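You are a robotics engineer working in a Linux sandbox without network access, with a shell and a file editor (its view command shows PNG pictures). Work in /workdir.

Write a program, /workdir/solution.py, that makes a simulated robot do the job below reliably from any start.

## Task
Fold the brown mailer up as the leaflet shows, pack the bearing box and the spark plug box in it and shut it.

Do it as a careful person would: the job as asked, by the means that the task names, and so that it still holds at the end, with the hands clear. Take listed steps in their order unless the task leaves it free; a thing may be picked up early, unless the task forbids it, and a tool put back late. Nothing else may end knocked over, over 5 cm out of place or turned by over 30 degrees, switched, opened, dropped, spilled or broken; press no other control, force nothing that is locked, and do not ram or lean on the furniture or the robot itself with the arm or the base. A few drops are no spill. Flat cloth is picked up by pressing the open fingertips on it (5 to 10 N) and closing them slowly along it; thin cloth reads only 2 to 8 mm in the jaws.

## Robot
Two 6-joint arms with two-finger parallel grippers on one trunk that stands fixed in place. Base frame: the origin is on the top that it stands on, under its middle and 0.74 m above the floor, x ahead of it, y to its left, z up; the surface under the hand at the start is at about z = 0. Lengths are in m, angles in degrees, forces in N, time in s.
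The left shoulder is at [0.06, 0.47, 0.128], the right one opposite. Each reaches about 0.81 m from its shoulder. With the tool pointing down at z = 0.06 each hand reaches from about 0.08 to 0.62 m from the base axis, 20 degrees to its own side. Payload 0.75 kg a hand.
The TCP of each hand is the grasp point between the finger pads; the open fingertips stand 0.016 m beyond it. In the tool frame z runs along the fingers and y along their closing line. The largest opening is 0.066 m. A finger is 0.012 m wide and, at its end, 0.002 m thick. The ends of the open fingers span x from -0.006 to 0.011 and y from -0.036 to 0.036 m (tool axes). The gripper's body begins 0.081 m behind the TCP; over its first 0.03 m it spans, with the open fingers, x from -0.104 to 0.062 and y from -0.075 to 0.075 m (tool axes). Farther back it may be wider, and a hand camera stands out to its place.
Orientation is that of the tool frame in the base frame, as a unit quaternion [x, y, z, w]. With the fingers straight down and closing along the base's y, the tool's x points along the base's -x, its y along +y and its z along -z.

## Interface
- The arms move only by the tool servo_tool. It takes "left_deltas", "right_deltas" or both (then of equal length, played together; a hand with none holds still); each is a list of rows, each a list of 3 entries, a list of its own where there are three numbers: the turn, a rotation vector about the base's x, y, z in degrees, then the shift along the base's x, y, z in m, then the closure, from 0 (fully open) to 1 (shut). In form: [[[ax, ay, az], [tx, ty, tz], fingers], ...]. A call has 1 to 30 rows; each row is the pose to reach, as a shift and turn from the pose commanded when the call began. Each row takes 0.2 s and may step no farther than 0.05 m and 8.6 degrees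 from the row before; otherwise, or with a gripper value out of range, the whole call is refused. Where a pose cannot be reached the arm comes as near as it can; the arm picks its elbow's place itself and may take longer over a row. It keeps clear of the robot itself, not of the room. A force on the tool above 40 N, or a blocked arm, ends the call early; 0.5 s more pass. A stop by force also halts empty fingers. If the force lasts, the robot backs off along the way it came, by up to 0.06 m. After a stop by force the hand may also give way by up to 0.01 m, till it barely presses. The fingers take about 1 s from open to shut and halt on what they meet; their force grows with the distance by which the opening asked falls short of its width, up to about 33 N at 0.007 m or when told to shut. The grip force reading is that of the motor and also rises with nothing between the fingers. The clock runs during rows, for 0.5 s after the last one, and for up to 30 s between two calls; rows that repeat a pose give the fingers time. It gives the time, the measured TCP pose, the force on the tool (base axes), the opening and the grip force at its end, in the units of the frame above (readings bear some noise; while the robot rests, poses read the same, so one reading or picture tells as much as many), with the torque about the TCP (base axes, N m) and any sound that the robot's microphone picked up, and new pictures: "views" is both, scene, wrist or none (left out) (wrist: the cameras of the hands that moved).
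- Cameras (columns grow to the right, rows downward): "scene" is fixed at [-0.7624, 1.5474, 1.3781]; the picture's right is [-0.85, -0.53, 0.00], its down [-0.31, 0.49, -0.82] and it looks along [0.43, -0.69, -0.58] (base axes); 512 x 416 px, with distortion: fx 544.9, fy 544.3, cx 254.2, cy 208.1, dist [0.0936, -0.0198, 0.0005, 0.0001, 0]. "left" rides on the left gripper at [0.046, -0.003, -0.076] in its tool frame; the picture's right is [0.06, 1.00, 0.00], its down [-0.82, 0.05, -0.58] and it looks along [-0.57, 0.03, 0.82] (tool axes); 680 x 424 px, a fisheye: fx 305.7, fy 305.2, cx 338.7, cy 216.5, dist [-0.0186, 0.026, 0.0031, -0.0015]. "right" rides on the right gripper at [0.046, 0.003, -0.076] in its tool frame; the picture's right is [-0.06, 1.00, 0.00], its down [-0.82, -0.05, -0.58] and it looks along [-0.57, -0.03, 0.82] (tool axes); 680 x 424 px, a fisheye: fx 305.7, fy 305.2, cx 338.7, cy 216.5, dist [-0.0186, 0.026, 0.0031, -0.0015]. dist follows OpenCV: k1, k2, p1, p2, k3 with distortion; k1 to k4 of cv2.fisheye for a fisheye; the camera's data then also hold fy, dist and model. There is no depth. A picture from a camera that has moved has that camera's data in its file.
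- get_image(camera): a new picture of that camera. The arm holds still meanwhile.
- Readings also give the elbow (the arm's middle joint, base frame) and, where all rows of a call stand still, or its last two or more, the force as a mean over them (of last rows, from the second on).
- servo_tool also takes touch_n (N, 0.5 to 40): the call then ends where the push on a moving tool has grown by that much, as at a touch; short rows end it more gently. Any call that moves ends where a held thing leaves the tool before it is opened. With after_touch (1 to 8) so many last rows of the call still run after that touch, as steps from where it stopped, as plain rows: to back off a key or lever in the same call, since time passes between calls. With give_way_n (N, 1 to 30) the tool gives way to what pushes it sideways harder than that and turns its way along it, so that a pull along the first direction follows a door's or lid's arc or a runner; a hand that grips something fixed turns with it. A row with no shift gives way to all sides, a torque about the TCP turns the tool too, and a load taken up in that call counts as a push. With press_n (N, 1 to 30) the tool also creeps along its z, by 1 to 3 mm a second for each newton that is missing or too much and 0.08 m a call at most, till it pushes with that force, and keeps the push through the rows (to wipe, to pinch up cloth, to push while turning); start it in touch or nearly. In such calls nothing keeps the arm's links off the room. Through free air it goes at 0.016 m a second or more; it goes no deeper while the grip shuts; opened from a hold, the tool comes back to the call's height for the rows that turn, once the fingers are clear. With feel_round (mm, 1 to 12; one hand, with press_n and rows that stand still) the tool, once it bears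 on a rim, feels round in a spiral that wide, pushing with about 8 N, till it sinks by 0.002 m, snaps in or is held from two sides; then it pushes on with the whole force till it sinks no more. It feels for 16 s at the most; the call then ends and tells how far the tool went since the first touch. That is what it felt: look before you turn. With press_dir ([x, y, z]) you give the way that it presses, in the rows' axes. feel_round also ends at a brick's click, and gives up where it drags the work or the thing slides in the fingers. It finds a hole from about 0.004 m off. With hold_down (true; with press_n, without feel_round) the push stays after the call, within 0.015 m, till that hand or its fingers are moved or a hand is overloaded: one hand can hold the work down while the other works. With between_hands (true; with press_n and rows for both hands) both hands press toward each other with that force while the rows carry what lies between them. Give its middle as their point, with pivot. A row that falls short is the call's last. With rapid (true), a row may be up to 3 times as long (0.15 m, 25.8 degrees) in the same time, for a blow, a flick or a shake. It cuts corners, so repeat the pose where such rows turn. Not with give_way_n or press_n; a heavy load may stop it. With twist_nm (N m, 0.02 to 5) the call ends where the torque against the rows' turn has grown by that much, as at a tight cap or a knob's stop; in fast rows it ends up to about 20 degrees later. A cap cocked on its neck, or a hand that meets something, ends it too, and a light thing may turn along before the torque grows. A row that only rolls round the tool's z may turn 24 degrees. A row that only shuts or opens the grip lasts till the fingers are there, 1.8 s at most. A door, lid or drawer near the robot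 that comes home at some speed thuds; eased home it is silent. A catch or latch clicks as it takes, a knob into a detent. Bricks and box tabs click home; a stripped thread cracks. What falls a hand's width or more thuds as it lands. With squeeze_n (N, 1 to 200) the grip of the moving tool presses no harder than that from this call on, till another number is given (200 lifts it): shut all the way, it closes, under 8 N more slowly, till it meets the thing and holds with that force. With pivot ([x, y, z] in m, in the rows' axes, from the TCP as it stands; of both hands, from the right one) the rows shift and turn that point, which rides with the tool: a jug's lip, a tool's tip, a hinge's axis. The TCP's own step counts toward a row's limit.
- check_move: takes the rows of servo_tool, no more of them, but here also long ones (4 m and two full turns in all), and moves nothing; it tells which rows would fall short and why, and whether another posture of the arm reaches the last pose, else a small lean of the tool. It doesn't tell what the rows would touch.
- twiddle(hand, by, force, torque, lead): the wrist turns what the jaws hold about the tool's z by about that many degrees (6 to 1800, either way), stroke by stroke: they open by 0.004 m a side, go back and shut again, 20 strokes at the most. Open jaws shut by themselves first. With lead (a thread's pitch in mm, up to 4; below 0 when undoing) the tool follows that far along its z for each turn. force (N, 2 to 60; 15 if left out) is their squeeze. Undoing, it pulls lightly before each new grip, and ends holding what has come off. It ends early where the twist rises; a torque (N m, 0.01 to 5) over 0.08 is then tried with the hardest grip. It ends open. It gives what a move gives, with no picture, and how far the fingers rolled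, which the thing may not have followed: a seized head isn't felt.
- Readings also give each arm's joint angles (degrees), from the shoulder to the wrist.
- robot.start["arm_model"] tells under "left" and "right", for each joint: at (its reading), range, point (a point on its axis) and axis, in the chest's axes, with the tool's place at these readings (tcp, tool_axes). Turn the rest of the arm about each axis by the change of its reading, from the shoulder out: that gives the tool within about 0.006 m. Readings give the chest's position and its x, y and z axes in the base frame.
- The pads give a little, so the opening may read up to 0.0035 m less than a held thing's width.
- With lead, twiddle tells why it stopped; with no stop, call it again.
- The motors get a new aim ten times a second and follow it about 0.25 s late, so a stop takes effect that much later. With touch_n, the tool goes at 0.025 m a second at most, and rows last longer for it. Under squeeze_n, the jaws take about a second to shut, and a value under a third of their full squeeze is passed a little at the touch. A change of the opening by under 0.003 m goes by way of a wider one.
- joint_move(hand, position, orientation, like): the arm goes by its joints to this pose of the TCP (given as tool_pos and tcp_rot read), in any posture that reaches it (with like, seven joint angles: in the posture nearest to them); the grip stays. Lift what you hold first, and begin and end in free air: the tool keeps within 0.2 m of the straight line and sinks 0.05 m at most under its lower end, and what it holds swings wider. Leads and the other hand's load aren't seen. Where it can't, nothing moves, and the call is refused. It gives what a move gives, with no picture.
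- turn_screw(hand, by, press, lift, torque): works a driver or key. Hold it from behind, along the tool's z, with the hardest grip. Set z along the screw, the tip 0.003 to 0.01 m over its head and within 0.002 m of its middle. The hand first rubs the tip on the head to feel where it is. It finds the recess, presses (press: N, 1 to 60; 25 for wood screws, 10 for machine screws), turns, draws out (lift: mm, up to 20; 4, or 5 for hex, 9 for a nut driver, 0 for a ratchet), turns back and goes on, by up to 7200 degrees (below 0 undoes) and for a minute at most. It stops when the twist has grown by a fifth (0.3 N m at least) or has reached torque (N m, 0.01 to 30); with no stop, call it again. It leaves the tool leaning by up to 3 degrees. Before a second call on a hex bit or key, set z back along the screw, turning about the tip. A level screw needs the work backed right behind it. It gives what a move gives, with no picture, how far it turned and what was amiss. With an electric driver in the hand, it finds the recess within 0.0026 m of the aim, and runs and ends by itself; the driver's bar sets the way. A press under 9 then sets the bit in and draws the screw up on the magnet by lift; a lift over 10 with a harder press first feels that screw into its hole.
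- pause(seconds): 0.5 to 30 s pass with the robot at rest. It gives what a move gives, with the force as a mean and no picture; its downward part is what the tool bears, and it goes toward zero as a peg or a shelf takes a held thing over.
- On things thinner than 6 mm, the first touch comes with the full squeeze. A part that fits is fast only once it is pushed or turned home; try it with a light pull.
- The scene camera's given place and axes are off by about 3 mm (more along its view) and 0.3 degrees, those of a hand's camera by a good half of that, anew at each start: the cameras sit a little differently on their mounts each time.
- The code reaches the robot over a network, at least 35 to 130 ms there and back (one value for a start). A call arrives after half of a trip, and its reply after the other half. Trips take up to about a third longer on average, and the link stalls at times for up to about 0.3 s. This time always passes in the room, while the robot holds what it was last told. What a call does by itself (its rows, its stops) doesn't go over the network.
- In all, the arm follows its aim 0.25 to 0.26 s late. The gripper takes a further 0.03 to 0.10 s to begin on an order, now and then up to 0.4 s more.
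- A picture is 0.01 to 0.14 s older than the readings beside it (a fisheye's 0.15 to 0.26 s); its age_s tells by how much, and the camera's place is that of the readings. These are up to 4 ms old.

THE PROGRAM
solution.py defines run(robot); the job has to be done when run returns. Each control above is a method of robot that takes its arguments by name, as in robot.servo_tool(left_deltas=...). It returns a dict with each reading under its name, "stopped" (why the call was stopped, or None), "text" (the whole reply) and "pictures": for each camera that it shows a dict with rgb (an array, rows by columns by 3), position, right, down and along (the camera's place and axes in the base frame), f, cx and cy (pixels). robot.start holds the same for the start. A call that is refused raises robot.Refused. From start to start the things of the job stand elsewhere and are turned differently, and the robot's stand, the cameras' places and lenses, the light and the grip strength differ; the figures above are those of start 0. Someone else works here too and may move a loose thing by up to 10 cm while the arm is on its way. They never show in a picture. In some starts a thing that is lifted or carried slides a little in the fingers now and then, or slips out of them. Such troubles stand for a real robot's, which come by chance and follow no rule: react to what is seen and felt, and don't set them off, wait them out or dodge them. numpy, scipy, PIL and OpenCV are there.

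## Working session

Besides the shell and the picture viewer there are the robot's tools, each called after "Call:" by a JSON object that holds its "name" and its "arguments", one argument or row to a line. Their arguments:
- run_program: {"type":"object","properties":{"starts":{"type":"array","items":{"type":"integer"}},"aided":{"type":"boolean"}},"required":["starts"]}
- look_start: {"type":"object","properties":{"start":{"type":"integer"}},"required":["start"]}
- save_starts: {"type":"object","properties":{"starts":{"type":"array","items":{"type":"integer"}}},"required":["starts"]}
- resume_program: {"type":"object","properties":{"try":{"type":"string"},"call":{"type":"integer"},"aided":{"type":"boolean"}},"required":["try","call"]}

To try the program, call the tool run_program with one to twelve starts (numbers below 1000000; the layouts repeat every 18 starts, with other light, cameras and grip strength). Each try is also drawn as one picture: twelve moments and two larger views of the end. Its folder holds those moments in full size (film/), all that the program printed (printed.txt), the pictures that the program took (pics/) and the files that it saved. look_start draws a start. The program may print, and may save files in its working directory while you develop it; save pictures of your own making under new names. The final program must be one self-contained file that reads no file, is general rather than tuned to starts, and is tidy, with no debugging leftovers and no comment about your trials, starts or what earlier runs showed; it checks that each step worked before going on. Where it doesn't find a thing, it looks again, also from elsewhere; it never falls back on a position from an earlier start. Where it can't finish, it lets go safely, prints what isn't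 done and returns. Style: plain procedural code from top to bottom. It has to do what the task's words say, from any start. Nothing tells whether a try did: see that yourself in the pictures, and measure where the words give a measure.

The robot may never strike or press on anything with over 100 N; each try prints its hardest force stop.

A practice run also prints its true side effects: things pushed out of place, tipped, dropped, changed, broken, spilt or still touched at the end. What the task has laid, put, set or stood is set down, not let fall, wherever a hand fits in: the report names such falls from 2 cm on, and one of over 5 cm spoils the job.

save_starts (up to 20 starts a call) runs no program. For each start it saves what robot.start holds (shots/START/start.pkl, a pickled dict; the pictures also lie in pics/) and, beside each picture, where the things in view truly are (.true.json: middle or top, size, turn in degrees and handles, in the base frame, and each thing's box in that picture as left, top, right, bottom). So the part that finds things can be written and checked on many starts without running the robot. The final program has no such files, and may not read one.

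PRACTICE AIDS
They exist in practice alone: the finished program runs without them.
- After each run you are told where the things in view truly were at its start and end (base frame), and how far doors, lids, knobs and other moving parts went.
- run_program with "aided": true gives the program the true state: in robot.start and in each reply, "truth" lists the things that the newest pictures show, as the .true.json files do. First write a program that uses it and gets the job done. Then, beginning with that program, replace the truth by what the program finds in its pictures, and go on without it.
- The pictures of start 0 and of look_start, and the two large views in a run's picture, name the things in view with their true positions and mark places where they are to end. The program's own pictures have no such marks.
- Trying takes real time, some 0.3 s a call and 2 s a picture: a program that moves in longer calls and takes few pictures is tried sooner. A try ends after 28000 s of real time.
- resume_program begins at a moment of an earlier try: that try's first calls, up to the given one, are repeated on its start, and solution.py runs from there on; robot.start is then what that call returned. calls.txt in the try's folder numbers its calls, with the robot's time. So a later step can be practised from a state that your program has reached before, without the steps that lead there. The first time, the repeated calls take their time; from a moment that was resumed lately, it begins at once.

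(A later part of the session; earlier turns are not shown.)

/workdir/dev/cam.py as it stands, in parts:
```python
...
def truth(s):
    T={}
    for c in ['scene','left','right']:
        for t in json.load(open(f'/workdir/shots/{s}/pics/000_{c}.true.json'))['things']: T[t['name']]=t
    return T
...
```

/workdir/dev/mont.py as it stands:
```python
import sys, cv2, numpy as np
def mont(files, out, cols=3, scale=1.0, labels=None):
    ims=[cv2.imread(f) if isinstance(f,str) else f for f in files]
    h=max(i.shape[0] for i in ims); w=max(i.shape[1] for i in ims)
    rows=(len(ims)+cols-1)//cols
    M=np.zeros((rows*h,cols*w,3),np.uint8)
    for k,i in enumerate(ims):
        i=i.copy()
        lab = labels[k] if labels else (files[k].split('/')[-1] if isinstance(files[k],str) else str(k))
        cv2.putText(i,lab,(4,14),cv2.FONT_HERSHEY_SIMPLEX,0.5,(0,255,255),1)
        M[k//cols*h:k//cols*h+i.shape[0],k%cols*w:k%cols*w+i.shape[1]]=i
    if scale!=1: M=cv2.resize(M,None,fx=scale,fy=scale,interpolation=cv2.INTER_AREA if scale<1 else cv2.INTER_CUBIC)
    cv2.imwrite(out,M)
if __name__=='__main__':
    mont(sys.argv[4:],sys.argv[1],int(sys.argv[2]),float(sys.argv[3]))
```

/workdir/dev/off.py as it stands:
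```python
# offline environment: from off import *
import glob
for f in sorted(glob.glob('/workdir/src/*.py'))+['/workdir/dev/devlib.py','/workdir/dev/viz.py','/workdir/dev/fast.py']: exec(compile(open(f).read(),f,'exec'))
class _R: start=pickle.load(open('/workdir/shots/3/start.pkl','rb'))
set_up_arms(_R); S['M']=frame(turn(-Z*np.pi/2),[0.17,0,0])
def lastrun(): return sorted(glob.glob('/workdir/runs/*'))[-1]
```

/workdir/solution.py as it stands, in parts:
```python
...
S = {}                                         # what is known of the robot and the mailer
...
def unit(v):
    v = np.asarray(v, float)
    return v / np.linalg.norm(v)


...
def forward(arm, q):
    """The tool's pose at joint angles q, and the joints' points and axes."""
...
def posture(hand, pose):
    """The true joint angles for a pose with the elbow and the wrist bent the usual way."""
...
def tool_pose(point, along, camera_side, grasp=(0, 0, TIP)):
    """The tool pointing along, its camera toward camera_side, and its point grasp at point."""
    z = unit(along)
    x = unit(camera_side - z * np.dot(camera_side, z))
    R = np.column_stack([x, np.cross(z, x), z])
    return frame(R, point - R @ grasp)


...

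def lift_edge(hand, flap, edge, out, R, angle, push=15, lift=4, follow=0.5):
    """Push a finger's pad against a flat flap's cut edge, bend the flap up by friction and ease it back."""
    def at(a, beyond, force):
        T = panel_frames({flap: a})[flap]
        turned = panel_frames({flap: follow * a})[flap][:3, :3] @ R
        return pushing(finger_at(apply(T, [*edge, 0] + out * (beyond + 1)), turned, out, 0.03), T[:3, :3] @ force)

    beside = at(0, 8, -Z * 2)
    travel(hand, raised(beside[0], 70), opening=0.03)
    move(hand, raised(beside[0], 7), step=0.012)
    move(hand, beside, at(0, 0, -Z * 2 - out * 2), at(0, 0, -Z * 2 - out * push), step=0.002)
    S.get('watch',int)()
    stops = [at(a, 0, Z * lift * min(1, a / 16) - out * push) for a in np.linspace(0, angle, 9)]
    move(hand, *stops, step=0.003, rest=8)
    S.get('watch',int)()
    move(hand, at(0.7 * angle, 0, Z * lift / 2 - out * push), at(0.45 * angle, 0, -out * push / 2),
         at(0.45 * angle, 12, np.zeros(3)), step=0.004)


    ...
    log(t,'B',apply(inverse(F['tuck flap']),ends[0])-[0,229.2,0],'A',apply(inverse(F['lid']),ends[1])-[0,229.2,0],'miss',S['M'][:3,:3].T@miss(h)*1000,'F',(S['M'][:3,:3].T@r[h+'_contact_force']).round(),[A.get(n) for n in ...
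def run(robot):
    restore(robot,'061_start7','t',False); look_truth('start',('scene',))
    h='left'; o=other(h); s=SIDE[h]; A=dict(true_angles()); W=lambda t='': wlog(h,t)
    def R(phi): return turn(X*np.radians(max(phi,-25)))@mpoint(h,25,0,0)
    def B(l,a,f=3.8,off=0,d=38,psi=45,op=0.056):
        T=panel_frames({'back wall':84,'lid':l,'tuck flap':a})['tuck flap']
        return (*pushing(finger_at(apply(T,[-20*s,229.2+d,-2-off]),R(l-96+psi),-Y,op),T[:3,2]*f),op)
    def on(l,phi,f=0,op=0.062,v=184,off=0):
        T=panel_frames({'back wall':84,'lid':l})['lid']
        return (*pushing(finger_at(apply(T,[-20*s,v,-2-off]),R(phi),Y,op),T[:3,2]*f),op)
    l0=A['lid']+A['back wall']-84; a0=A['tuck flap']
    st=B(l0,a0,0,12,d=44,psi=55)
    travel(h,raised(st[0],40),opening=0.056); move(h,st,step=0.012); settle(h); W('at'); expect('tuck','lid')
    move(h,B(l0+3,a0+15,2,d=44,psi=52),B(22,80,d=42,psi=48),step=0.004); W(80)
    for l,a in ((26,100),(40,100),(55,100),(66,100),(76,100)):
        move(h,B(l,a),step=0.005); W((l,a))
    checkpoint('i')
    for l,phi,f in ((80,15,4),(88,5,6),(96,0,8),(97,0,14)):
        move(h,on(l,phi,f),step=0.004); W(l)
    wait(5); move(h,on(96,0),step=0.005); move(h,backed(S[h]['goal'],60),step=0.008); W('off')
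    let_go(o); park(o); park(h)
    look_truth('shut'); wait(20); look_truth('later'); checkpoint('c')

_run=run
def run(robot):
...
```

```bash
cd /workdir; python3 dev/mont.py view/a.png 5 0.62 $(for i in $(seq 0 17); do ls shots/$i/pics/*scene.png; done); cat dev/cam.py dev/flat.py
```

```text
import numpy as np, cv2, json, pickle
from scipy.spatial.transform import Rotation as Rot
def loadpic(path):
    p=json.load(open(path[:-4]+'.json')); 
    for k in ['position','right','down','along','dist']: p[k]=np.array(p[k],float)
    p['rgb']=cv2.imread(path)[:,:,::-1].copy(); return p
def camT(p):
    T=np.eye(4); R=np.stack([p['right'],p['down'],p['along']],1); U,_,V=np.linalg.svd(R); T[:3,:3]=U@V; T[:3,3]=p['position']; return T
def projc(p,X):
    d=p['dist']
    if p['model']=='fisheye':
        r=np.hypot(X[...,0],X[...,1])+1e-12; t=np.arctan2(r,X[...,2]); t2=t*t
        s=t*(1+t2*(d[0]+t2*(d[1]+t2*(d[2]+t2*d[3]))))/r
        x,y=X[...,0]*s,X[...,1]*s
    else:
        a,b=X[...,0]/X[...,2],X[...,1]/X[...,2]; r2=a*a+b*b; k=1+r2*(d[0]+r2*(d[1]+r2*d[4]))
        x=a*k+2*d[2]*a*b+d[3]*(r2+2*a*a); y=b*k+d[2]*(r2+2*b*b)+2*d[3]*a*b
    return np.stack([p['f']*x+p['cx'],p['fy']*y+p['cy']],-1)
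def proj(p,X,T=None):
    T=camT(p) if T is None else T
    return projc(p,(X-T[:3,3])@T[:3,:3])
def truth(s):
    T={}
    for c in ['scene','left','right']:
        for t in json.load(open(f'/workdir/shots/{s}/pics/000_{c}.true.json'))['things']: T[t['name']]=t
    return T
REF={'back wall':(0,88.2),'front wall':(0,-87.7),'left back ear':(-115,86.6),'right back ear':(115,86.6),'left front ear':(-115,-86.6),'right front ear':(115,-86.6),'left inner wall':(-194.15,0),'right inner wall':(194.15,0),'left outer wall':(-125,0),'right outer wall':(125,0),'left wall top':(-159.9,0),'right wall top':(159.9,0),'lid':(0,174.7),'left lid wing':(-105.4,174.8),'right lid wing':(105.4,174.8),'tuck flap':(0,257.5)}
def flatpose(T):
    A=[(0,0)];B=[T['brown mailer']['centre'][:2]]
    for n,v in REF.items():
        if 'brown mailer '+n in T: A.append(v);B.append(T['brown mailer '+n]['centre'][:2])
    A=np.array(A)/1000;B=np.array(B);a=A-A.mean(0);b=B-B.mean(0)
    th=np.arctan2((a[:,0]*b[:,1]-a[:,1]*b[:,0]).sum(),(a*b).sum())
    M=np.eye(4);M[:3,:3]=Rot.from_euler('z',th).as_matrix();M[:2,3]=B.mean(0)-M[:2,:2]@A.mean(0);return M
def rectify(p,M,T=None,z=0.003,res=0.0005,ur=(-.24,.24),vr=(-.135,.3)):
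    u=np.arange(ur[0],ur[1],res);v=np.arange(vr[1],vr[0],-res);U,V=np.meshgrid(u,v)
    X=np.stack([U,V,U*0+z],-1)@M[:3,:3].T+M[:3,3]
    q=proj(p,X,T).astype(np.float32)
    return cv2.remap(p['rgb'],q[...,0],q[...,1],cv2.INTER_CUBIC)
def unproj(p,q):
    q=np.atleast_2d(np.array(q,float)); K=np.array([[p['f'],0,p['cx']],[0,p['fy'],p['cy']],[0,0,1]])
    x=(q[:,0]-p['cx'])/p['f'];y=(q[:,1]-p['cy'])/p['fy'];rd=np.hypot(x,y);t=rd.copy();d=p['dist']
    for _ in range(20): t2=t*t; t=rd/(1+t2*(d[0]+t2*(d[1]+t2*(d[2]+t2*d[3]))))
    return np.c_[x/rd*np.sin(t),y/rd*np.sin(t),np.cos(t)]
from cam import *
from scipy.ndimage import map_coordinates
HALF=[(0,-109.5),(7,-112.5),(10,-119.5),(90,-119.5),(90,-117.5),(115.5,-116),(142.5,-101),(142.5,-60),(142.5,-58),(156.3,-58),(156.3,-55),(163.2,-55),(225,-51),(225,-41),(227.5,-39),(227.5,-21),(225,-19),(225,19),(227.5,21),(227.5,39),(225,41),(225,51),(163.2,55),(156.3,55),(156.3,58),(142.5,58),(142.5,101),(115.5,116),(90,117.5),(86,121),(95,124),(108,133),(122,149),(136.5,172),(136.5,203),(83,222),(83,229.2),(78,229.2),(78,266),(75,277),(69,283.5),(58,286.5),(0,286.5)]
def outline(H=HALF,step=4):
    P=np.array(H+[(-u,v) for u,v in H[::-1]][1:-1],float); pts=[];nr=[]
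    for a,b in zip(P,np.roll(P,-1,0)):
        L=np.linalg.norm(b-a)
        if L<8: continue
        n=int((L-4)/step)+1; d=(b-a)/L
        for t in np.linspace(2.5,L-2.5,n): pts.append(a+d*t); nr.append([d[1],-d[0]])
    return np.array(pts)/1000,np.array(nr)
def feats(p):
    f=cv2.GaussianBlur(p['rgb'].astype(np.float32),(0,0),0.8)
    return (f[...,0]-f[...,1])/(f[...,0]+f[...,1]+8), f.mean(2)
def fitflat(p,C,O=None,verbose=False):
    # C: camera pose in mailer frame
    ch,I=feats(p); pts,nr=O or outline()
    for rng in (40,25,12,6,4,3):
        s=np.arange(-rng-3,rng+3.01,0.5)
        facing=((C[:2,3]-pts)*nr).sum(1)>0
        X=np.c_[pts,np.where(facing,0.0,0.003)]
        q=proj(p,X,C); tq=proj(p,X+np.c_[-nr[:,1],nr[:,0],nr[:,0]*0]*1e-3,C)-q; nq=proj(p,X+np.c_[nr,nr[:,0]*0]*1e-3,C)-q
        n=np.c_[tq[:,1],-tq[:,0]]; n/=np.linalg.norm(n,axis=1)[:,None]; n*=np.sign((n*nq).sum(1))[:,None]
        S=q[:,None]+n[:,None]*s[None,:,None]
        c=map_coordinates(ch,[S[...,1],S[...,0]],order=1,cval=0); i=map_coordinates(I,[S[...,1],S[...,0]],order=1,cval=0)
        g=c[:,:-12]-c[:,12:]; ok=(np.minimum(i[:,:-12],i[:,12:])>50)&(c[:,:-12]>0.02)&(c[:,12:]<-0.04)
        g1=(c[:,4:-8]-c[:,8:-4])*ok; k=g1.argmax(1); good=g1.max(1)>0.04
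        w_=np.clip(g1-0.5*g1.max(1)[:,None],0,None)*(abs(np.arange(g1.shape[1])[None]-k[:,None])<5)
        d=(w_*s[6:-6]).sum(1)/(w_.sum(1)+1e-9)
        tgt=(q*n).sum(1)+d
        for it in range(5):
            def res(C): return ((proj(p,X,C)*n).sum(1)-tgt)[good]
            r=res(C); Jm=[]
            for j in range(6):
                e=np.zeros(6);e[j]=1e-5; Jm.append((res(C@se3(e))-r)/1e-5)
            Jm=np.array(Jm).T; w=1/(1+(r/max(0.6,rng/6))**2)
            C=C@se3(-np.linalg.solve(Jm.T@(Jm*w[:,None])+np.diag([1e2]*3+[1e3]*3),Jm.T@(w*r)))
    r=res(C)
    return C,good.sum(),np.median(abs(r))
def se3(e):
    T=np.eye(4);T[:3,:3]=Rot.from_rotvec(e[:3]).as_matrix();T[:3,3]=e[3:];return T
def toolT(r,h):
    T=np.eye(4);T[:3,:3]=Rot.from_quat(r[h+'_tcp_rot']).as_matrix();T[:3,3]=r[h+'_tool_pos'];return T
```

View /workdir/view/a.png

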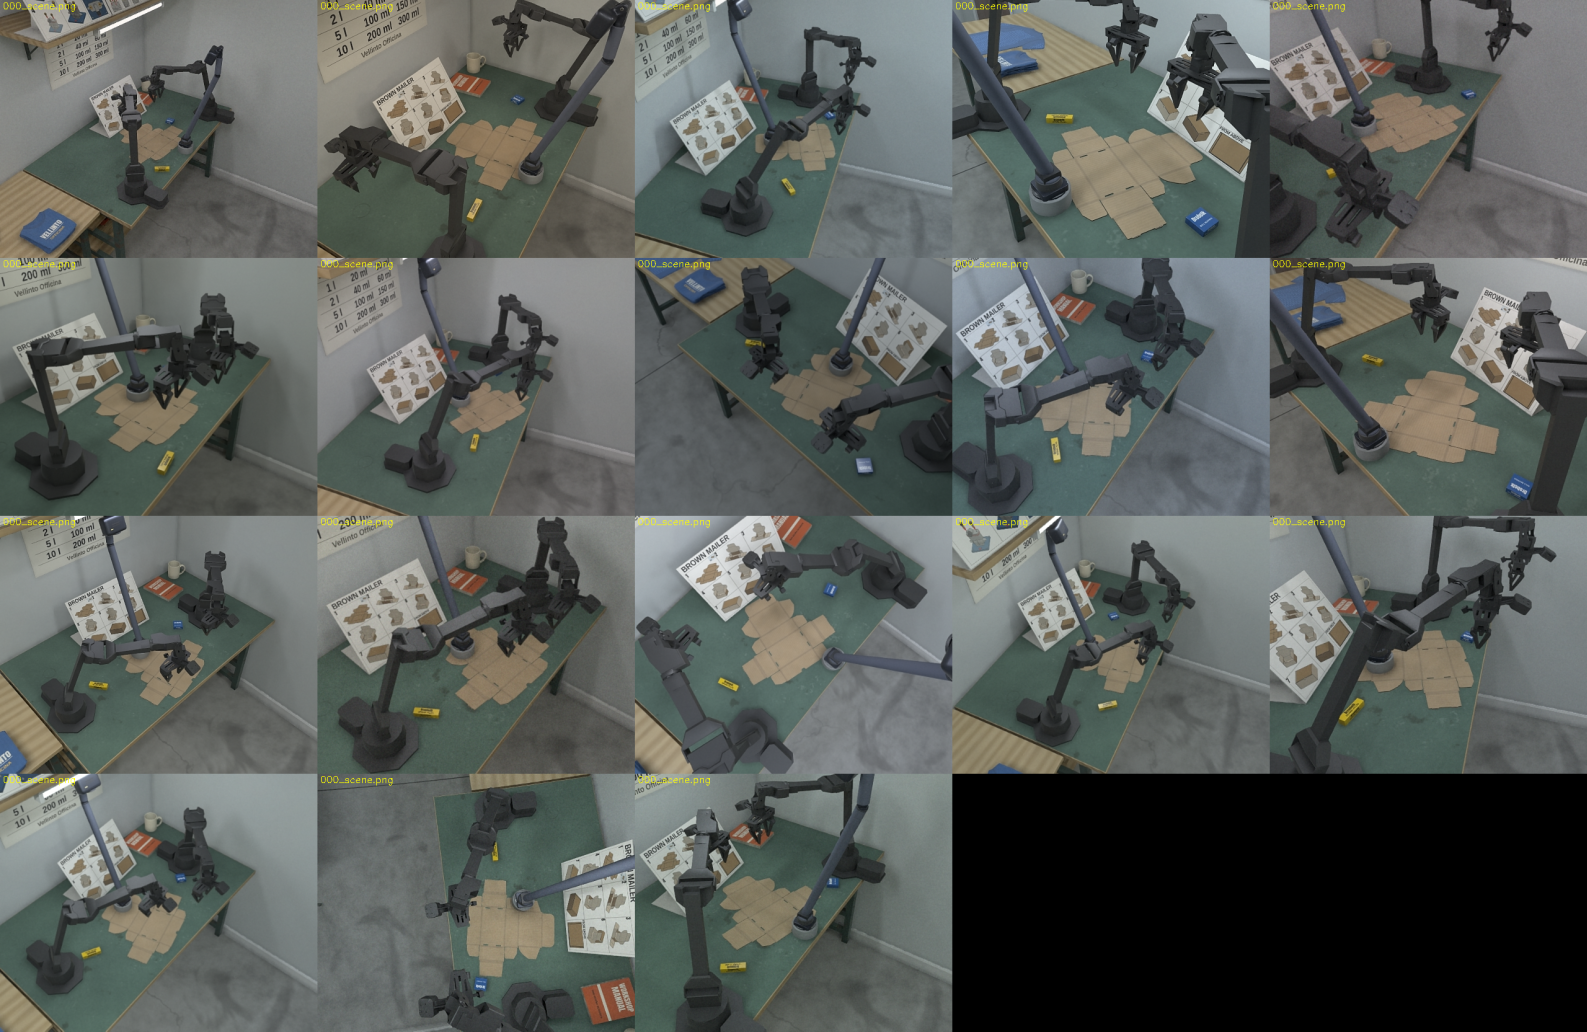

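```bash
cd /workdir; python3 - <<'EOF'
import re
s=open('runs/041_start7/solution.py').read(); i=s.index('def lift_edge'); print(s[i:s.index('\n\n\n',i)])
s=open('runs/032_start7/solution.py').read(); i=s.rfind('def run(robot)',0,s.index('_run=run') if '_run=run' in s else len(s)); print(s[i:i+900])
EOF
cut -c1-140 runs/032_start7/log.txt | head -12; cd dev; python3 - <<'EOF'
from cam import *
for s in range(18):
    T=truth(s); f=lambda n: (np.round(T[n]['centre'][:3],3).tolist(),T[n]['yaw']) if n in T else None
    print(s,f('brown mailer'),f('bearing box'),f('spark plug box'))
print({k:v for k,v in T['bearing box'].items()}); print(T['spark plug box'])
EOF
grep -n "def mast_solids" -A8 viz.py; grep -n "def grip_parts" -A14 viz.py; grep -n "def mailer_solids" -A8 viz.py
```

```text
def lift_edge(hand, flap, edge, out, camera, angle, push=15, lift=4):
    """Push a finger's pad against a flat flap's cut edge, bend the flap up by friction and ease it back."""
    R = facing(out, 15, camera)

    def at(a, beyond, force):
        T = panel_frames({flap: a})[flap]
        turned = panel_frames({flap: 0.5 * a})[flap][:3, :3] @ R
        return pushing(finger_at(apply(T, [*edge, 0] + out * (beyond + 1)), turned, out, 0.03), T[:3, :3] @ force)

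    beside = at(0, 8, -Z * 2)
    move(hand, backed(beside[0], 50), opening=0.03)
    move(hand, raised(beside[0], 7), step=0.012)
    move(hand, beside, at(0, 0, -Z * 2 - out * 2), at(0, 0, -Z * 2 - out * push), step=0.002)
    S.get('watch',int)()
    stops = [at(a, 0, Z * lift * min(1, a / 16) - out * push) for a in np.linspace(0, angle, 9)]
    move(hand, *stops, step=0.003, rest=8)
    S.get('watch',int)()
    move(hand, at(0.7 * angle, 0, Z * lift / 2 - out * push), at(0.45 * angle, 0, -out * push / 2),
         at(0.45 * angle, 12, np.zeros(3)), step=0.004)
def run(robot):
    restore(robot,'023_start7','a'); look_truth('start')
    place(0.105,0.05); checkpoint('a')
    hold_down('left',0,5,attitude('left',35,-12),16); look_truth('held'); log(S['reply']['left_contact_force'])
    R=attitude('right',20,22,X); W=watcher('right','right lid wing,lid,back wall')
    st=lift_edge('right',(95,217.5),unit([0.33,0.944,0]),'back wall',R,75,11,0.6,W); look_truth('up'); log(S['reply']['left_contact_force'])
    wait(8)
    move('right',*st[::-1][1:5],step=0.006); W()
    step_away('right',[1,1,1],50); look_truth('  free')
    let_go('left'); park('left'); park('right'); look_truth('parked'); checkpoint('b')
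    place(0.215,0.05); checkpoint('c')

_run=run
def run(robot):
    import traceback
    try: _run(robot)
    except Exception:
        log(''.join(l for l in traceback.format_exc().splitlines(True) if not l.strip().startswith(('~','^')))[-900:])

start n=82 t=143.9 [0.152, 0.003, 0.002] -91.0 0  | l:[-2.7  1.4  0.1] r:[ 0.3 -0.8 -1.3]
slid n=91 t=156.3 [0.113, 0.051, 0.002] -91.0 0  | l:[1.1 1.4 0.6] r:[ 0.7 -0.1 -3.2]
checkpoint a call 91 /workdir/runs/032_start7
held n=97 t=164.7 [0.113, 0.051, 0.002] -91.0 0  | l:[ 1.2  1.7 -2.2] r:[ 0.8  0.5 -2.3]
[-1.1, -5.0, 16.6]
     [ 98.6 204.    5.8] [-2.6, -13.1, 2.1] [-0.0, -0.0, -0.0] [0.113, 0.051, 0.002] -91.0
     [ 98.8 204.    5.3] [3.4, -6.9, 2.5] [0.0, -0.0, -0.0] [0.113, 0.051, 0.002] -91.0
     [ 91.7 182.9  38.9] [-0.2, 0.3, -3.3] [-0.0, -0.0, 0.0] [0.113, 0.051, 0.002] -91.0
     [ 93.1 166.6  69.8] [-1.2, -2.3, -4.8] [-0.0, -0.0, 0.0] [0.113, 0.051, 0.002] -91.0
     [ 92.9 143.1  97. ] [3.9, 6.4, -1.1] [-0.0, -0.0, 0.0] [0.113, 0.051, 0.002] -91.0
     [ 94.  112.8 117.5] [2.3, 5.3, -2.0] [-0.0, -0.0, -0.0] [0.113, 0.051, 0.002] -91.0
     [ 96.1  77.4 129.2] [0.3, 1.5, -1.4] [-0.0, -0.0, -0.0] [0.113, 0.051, 0.002] -91.0
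0 ([0.187, 0.042, 0.002], -97.0) ([0.244, -0.221, 0.009], 7.0) ([0.025, 0.25, 0.011], 33.0)
1 ([0.131, -0.087, 0.002], -85.0) ([0.259, -0.439, 0.009], -12.0) ([0.105, 0.268, 0.011], -83.0)
2 ([0.179, 0.071, 0.002], 113.0) ([0.228, 0.32, 0.009], -46.0) ([0.179, -0.283, 0.011], 137.0)
3 ([0.171, 0.003, 0.002], -102.0) ([0.237, -0.275, 0.009], -1.0) ([0.206, 0.303, 0.011], 139.0)
4 ([0.175, 0.114, 0.002], 61.0) ([0.279, 0.446, 0.009], -125.0) ([0.076, -0.227, 0.011], 62.0)
5 ([0.139, -0.062, 0.002], 87.0) None ([0.313, -0.268, 0.011], -79.0)
6 ([0.172, -0.004, 0.002], 59.0) ([0.088, 0.333, 0.009], -26.0) ([0.18, -0.264, 0.011], 101.0)
7 ([0.175, 0.055, 0.002], 107.0) ([0.296, 0.347, 0.009], -43.0) ([0.167, -0.367, 0.011], 121.0)
8 ([0.155, -0.017, 0.002], 119.0) ([0.186, 0.308, 0.009], 11.0) ([0.136, -0.276, 0.011], 136.0)
9 ([0.174, -0.046, 0.002], -61.0) ([0.195, -0.375, 0.009], 102.0) ([0.259, 0.358, 0.011], -71.0)
10 ([0.207, 0.04, 0.002], 102.0) ([-0.002, 0.295, 0.009], 48.0) ([0.027, -0.297, 0.011], 36.0)
11 ([0.195, 0.028, 0.002], 83.0) ([0.089, 0.263, 0.009], 71.0) ([0.094, -0.316, 0.011], 31.0)
12 ([0.183, 0.089, 0.002], -106.0) ([0.219, -0.258, 0.009], 106.0) ([0.281, 0.385, 0.011], -164.0)
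13 ([0.187, 0.027, 0.002], 99.0) ([-0.002, 0.311, 0.009], -130.0) ([0.234, -0.288, 0.011], 40.0)
14 ([0.189, 0.072, 0.002], 112.0) ([0.281, 0.27, 0.009], 163.0) ([0.013, -0.234, 0.011], 80.0)
15 ([0.22, 0.018, 0.002], 106.0) ([0.118, 0.352, 0.009], -128.0) ([0.094, -0.311, 0.011], -117.0)
16 ([0.153, 0.102, 0.002], 79.0) ([0.246, 0.348, 0.009], -15.0) ([0.095, -0.255, 0.011], -93.0)
17 ([0.15, -0.007, 0.002], -106.0) ([0.041, -0.313, 0.009], -63.0) ([0.116, 0.295, 0.011], 37.0)
{'name': 'bearing box', 'centre': [0.041, -0.313, 0.009], 'size': [0.052, 0.052, 0.018], 'yaw': -63.0, 'tilt': 0, 'foot_top_z': [0.0, 0.018]}
{'name': 'spark plug box', 'centre': [0.116, 0.295, 0.011], 'size': [0.088, 0.024, 0.021], 'yaw': 37.0, 'tilt': 0, 'foot_top_z': [0.0, 0.021]}
25:def mast_solids():
26-    f=lambda p:apply(inverse(S['M']),p)*1000
27-    return {'leaflet':f(np.array([(0.465+0.58*z+d,y,z) for y in (-0.3,0.2) for z in (0,0.27) for d in (0,0.1)])),'mastfoot':_rod(f([0,0,0.004]),f([0,0,0.09]),48),'mast':_rod(f([0,0,0.09]),f([-0.08,0,0.5]),30)}
28-def _hull(P_):
29-    h=ConvexHull(P_); E=set()
30-    for i,(s,nb) in enumerate(zip(h.simplices,h.neighbors)):
31-        for k in range(3):
32-            if h.equations[i,:3]@h.equations[nb[k],:3]<0.9999: E.add(tuple(sorted(np.delete(s,k))))
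33-    pts=np.concatenate([np.linspace(P_[a],P_[b],int(np.linalg.norm(P_[a]-P_[b])/4)+2) for a,b in E])
4:def grip_parts(o):
5-    P_={}
6-    for s in (1,-1):
7-        f=np.concatenate([_box(x,[s*(o/2+y[0]),s*(o/2+y[1])],[z]) for z,x,y in ((16,(-3,8.5),(0,2)),(-20,(-17,15),(3.5,19)),(-45,(-26,22),(6,25)))])
8-        P_['finger%+d'%s]=f; P_['root%+d'%s]=_box((-26,27),(s*(o/2+6),s*(o/2+25)),(-36,-81))
9-    P_.update(rail=_box((-28,25),(-75,75),(-102,-81)),motor=_box((-40,15),(-30,30),(-135,-95)),bracket=_box((-112,-40),(-22,22),(-135,-97)),cam=_box((25,62),(-13,13),(-93,-73)),wrist=_box((-38,38),(-38,38),(-225,-135)))
10-    return P_
11-def to_mm(T):
12-    T=inverse(S['M'])@T; T[:3,3]*=1000; return T
13-def _rod(a,b,r):
14-    z=unit(b-a); x=unit(np.cross(z,[0.3,0.2,1])); y=np.cross(z,x)
15-    return np.array([p+r*(np.cos(t)*x+np.sin(t)*y) for p in (a,b) for t in np.arange(8)*np.pi/4])
16-def arm_solids(hand,pose=None,opening=None):
17-    arm=S[hand]; q=arm['q']+arm['offset']; bad=0
18-    if pose is not None: q,bad=solve_joints(arm,pose,q)
23:def mailer_solids(ang):
24-    F=panel_frames(ang); return {n:apply(F[n],[(u,v,z) for z in (0,3) for u,v in PANELS[n][3]]) for n in PANELS}
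25-def mast_solids():
26-    f=lambda p:apply(inverse(S['M']),p)*1000
27-    return {'leaflet':f(np.array([(0.465+0.58*z+d,y,z) for y in (-0.3,0.2) for z in (0,0.27) for d in (0,0.1)])),'mastfoot':_rod(f([0,0,0.004]),f([0,0,0.09]),48),'mast':_rod(f([0,0,0.09]),f([-0.08,0,0.5]),30)}
28-def _hull(P_):
29-    h=ConvexHull(P_); E=set()
30-    for i,(s,nb) in enumerate(zip(h.simplices,h.neighbors)):
31-        for k in range(3):
```

```bash
cd /workdir/dev; cat > t19.py <<'EOF'
from off import *
h='left'; print(np.degrees(S[h]['limits']).round(), S[h]['points'].round(3))
for r in (0.12,0.14,0.17,0.2,0.24):
    for lean in (0,15,30):
        d=unit([0.3,-1,0]); p=np.array([0.06,0.47,0.009])+d*r
        P=tool_pose(p,-d*np.tan(np.radians(lean))-Z,-d,(0,0,0))
        q,b=posture(h,P); print(r,lean,np.degrees(q).round(),round(b*1000,1),forward(S[h],q)[1][[2,4]].round(2).tolist())
r=_R.start; pic=r['pictures']['left']; print(pic.keys(), r.keys())
EOF
python3 t19.py; python3 - <<'EOF'
s=open('/workdir/runs/023_start7/solution.py').read(); i=s.rfind('def run(robot)',0,s.index('_run=run') if '_run=run' in s else len(s)); print(s[i:i+700])
EOF
cut -c1-140 ../runs/023_start7/log.txt | head -12
```

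```text
[[-174.  -29.    3. -174. -104. -174.]
 [ 174.   69.  177.  174.  125.  174.]] [[0.1 0.5 0.1]
 [0.1 0.5 0.1]
 [0.2 0.4 0.4]
 [0.3 0.2 0.4]
 [0.4 0.2 0.4]
 [0.4 0.2 0.3]]
0.12 0 [ 73. -29. 164.   0.  45.  -0.] 0.6 [[0.03, 0.56, 0.42], [0.09, 0.35, 0.21]]
0.12 15 [ 73. -15. 155.   0.  55.  -0.] 0.0 [[0.05, 0.49, 0.43], [0.11, 0.31, 0.2]]
0.12 30 [ 73.  -2. 147.   0.  64.  -0.] 0.0 [[0.07, 0.42, 0.43], [0.12, 0.26, 0.18]]
0.14 0 [ 73. -24. 160.   0.  43.  -0.] 0.0 [[0.04, 0.53, 0.43], [0.1, 0.34, 0.21]]
0.14 15 [ 73. -11. 152.   0.  54.  -0.] 0.0 [[0.06, 0.47, 0.43], [0.12, 0.29, 0.2]]
0.14 30 [ 73.   1. 143.   0.  65.  -0.] 0.0 [[0.08, 0.41, 0.43], [0.13, 0.24, 0.18]]
0.17 0 [ 73. -17. 155.   0.  42.  -0.] 0.0 [[0.05, 0.5, 0.43], [0.11, 0.31, 0.21]]
0.17 15 [ 73.  -6. 146.   0.  55.  -0.] 0.0 [[0.07, 0.44, 0.43], [0.12, 0.26, 0.2]]
0.17 30 [ 73.   6. 137.   0.  67.  -0.] 0.0 [[0.09, 0.39, 0.42], [0.14, 0.21, 0.18]]
0.2 0 [ 73. -11. 150.   0.  41.  -0.] 0.0 [[0.06, 0.47, 0.43], [0.12, 0.28, 0.21]]
0.2 15 [ 73.  -1. 140.   0.  56.  -0.] 0.0 [[0.08, 0.42, 0.43], [0.13, 0.23, 0.2]]
0.2 30 [ 73.  10. 131.   0.  69.  -0.] 0.0 [[0.09, 0.37, 0.41], [0.15, 0.18, 0.18]]
0.24 0 [ 73.  -4. 142.   0.  42.  -0.] 0.0 [[0.07, 0.43, 0.43], [0.13, 0.24, 0.21]]
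0.24 15 [ 73.   5. 132.   0.  58.  -0.] 0.0 [[0.09, 0.39, 0.42], [0.14, 0.19, 0.2]]
0.24 30 [ 73.  15. 122.   0.  73.  -0.] 0.0 [[0.1, 0.34, 0.4], [0.16, 0.14, 0.18]]
def run(robot):
    restore(robot,'006_start7','cal'); look_truth('start')
    goal=facing_away(0.15)
    for k in range(7):
        d,a=off_by(goal)
        if d<0.012 and abs(a)<0.07: break
        slide_blank(goal,DRAG_SPOTS); look_truth('drag')
    park('left'); park('right'); look_truth('parked'); checkpoint('a')
    hold_down('left',-45,-35,attitude('left',30)); look_truth('held')
    R=attitude('right',45,0,-Y); TRACE.clear()
    lift_edge('right',(136.5,187),X,54,R); trace(20); look_truth('lifted',('scene','right'))
    checkpoint('b')

_run=run
def run(robot):
    import traceback
    try: _run(robot)
    except Exception:
        log(''.join(l for l in traceback.format_exc().splitl
start n=45 t=71.0 [0.175, 0.055, 0.002] 107.0 0  | l:[0. 0. 0.] r:[0. 0. 0.]
drag n=53 t=89.4 [0.201, 0.032, 0.002] 156.0 0  | l:[-0.1  0.  -1.3] r:[ 0.1  2.  -6.5]
drag n=60 t=105.5 [0.158, 0.044, 0.002] -171.0 0  | l:[-0.1  0.3 -3.9] r:[ 0.2 -0.2 -5.6]
drag n=68 t=125.1 [0.149, 0.008, 0.002] -98.0 0  | l:[ 0.7 -0.1 -4.2] r:[ 0.2  0.6 -3.5]
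drag n=75 t=137.9 [0.152, 0.003, 0.002] -91.0 0  | l:[ 0.7 -1.5 -2.1] r:[-0.  -0.5 -0.2]
parked n=78 t=142.7 [0.152, 0.003, 0.002] -91.0 0  | l:[-2.6  1.5  0.1] r:[ 0.3 -0.7 -1.6]
checkpoint a call 78 /workdir/runs/023_start7
held n=83 t=151.7 [0.153, 0.0, 0.002] -91.0 0  | l:[ 1.  -5.9 -2.4] r:[ 0.7 -0.3 -0.5]
   84 [-41.9 -34.5   4.8] [-1  6 14] [191.1 182.7  39. ] [-4 -1 -1]
   85 [-41.9 -34.5   4.8] [ 0  6 13] [150.  186.7   3.5] [ 3  0 -1]
   86 [-41.9 -34.5   4.8] [-1  5 13] [148.3 187.2   4.4] [ 1  1 -1]
   87 [-41.9 -34.5   4.8] [-1  6 14] [145.3 187.1   2.3] [2 0 0]Traceback (most recent call last):
  File "/workdir/dev/t19.py", line 8, in <module>
    r=_R.start; pic=r['pictures']['left']; print(pic.keys(), r.keys())
      ^^
NameError: name '_R' is not defined
```

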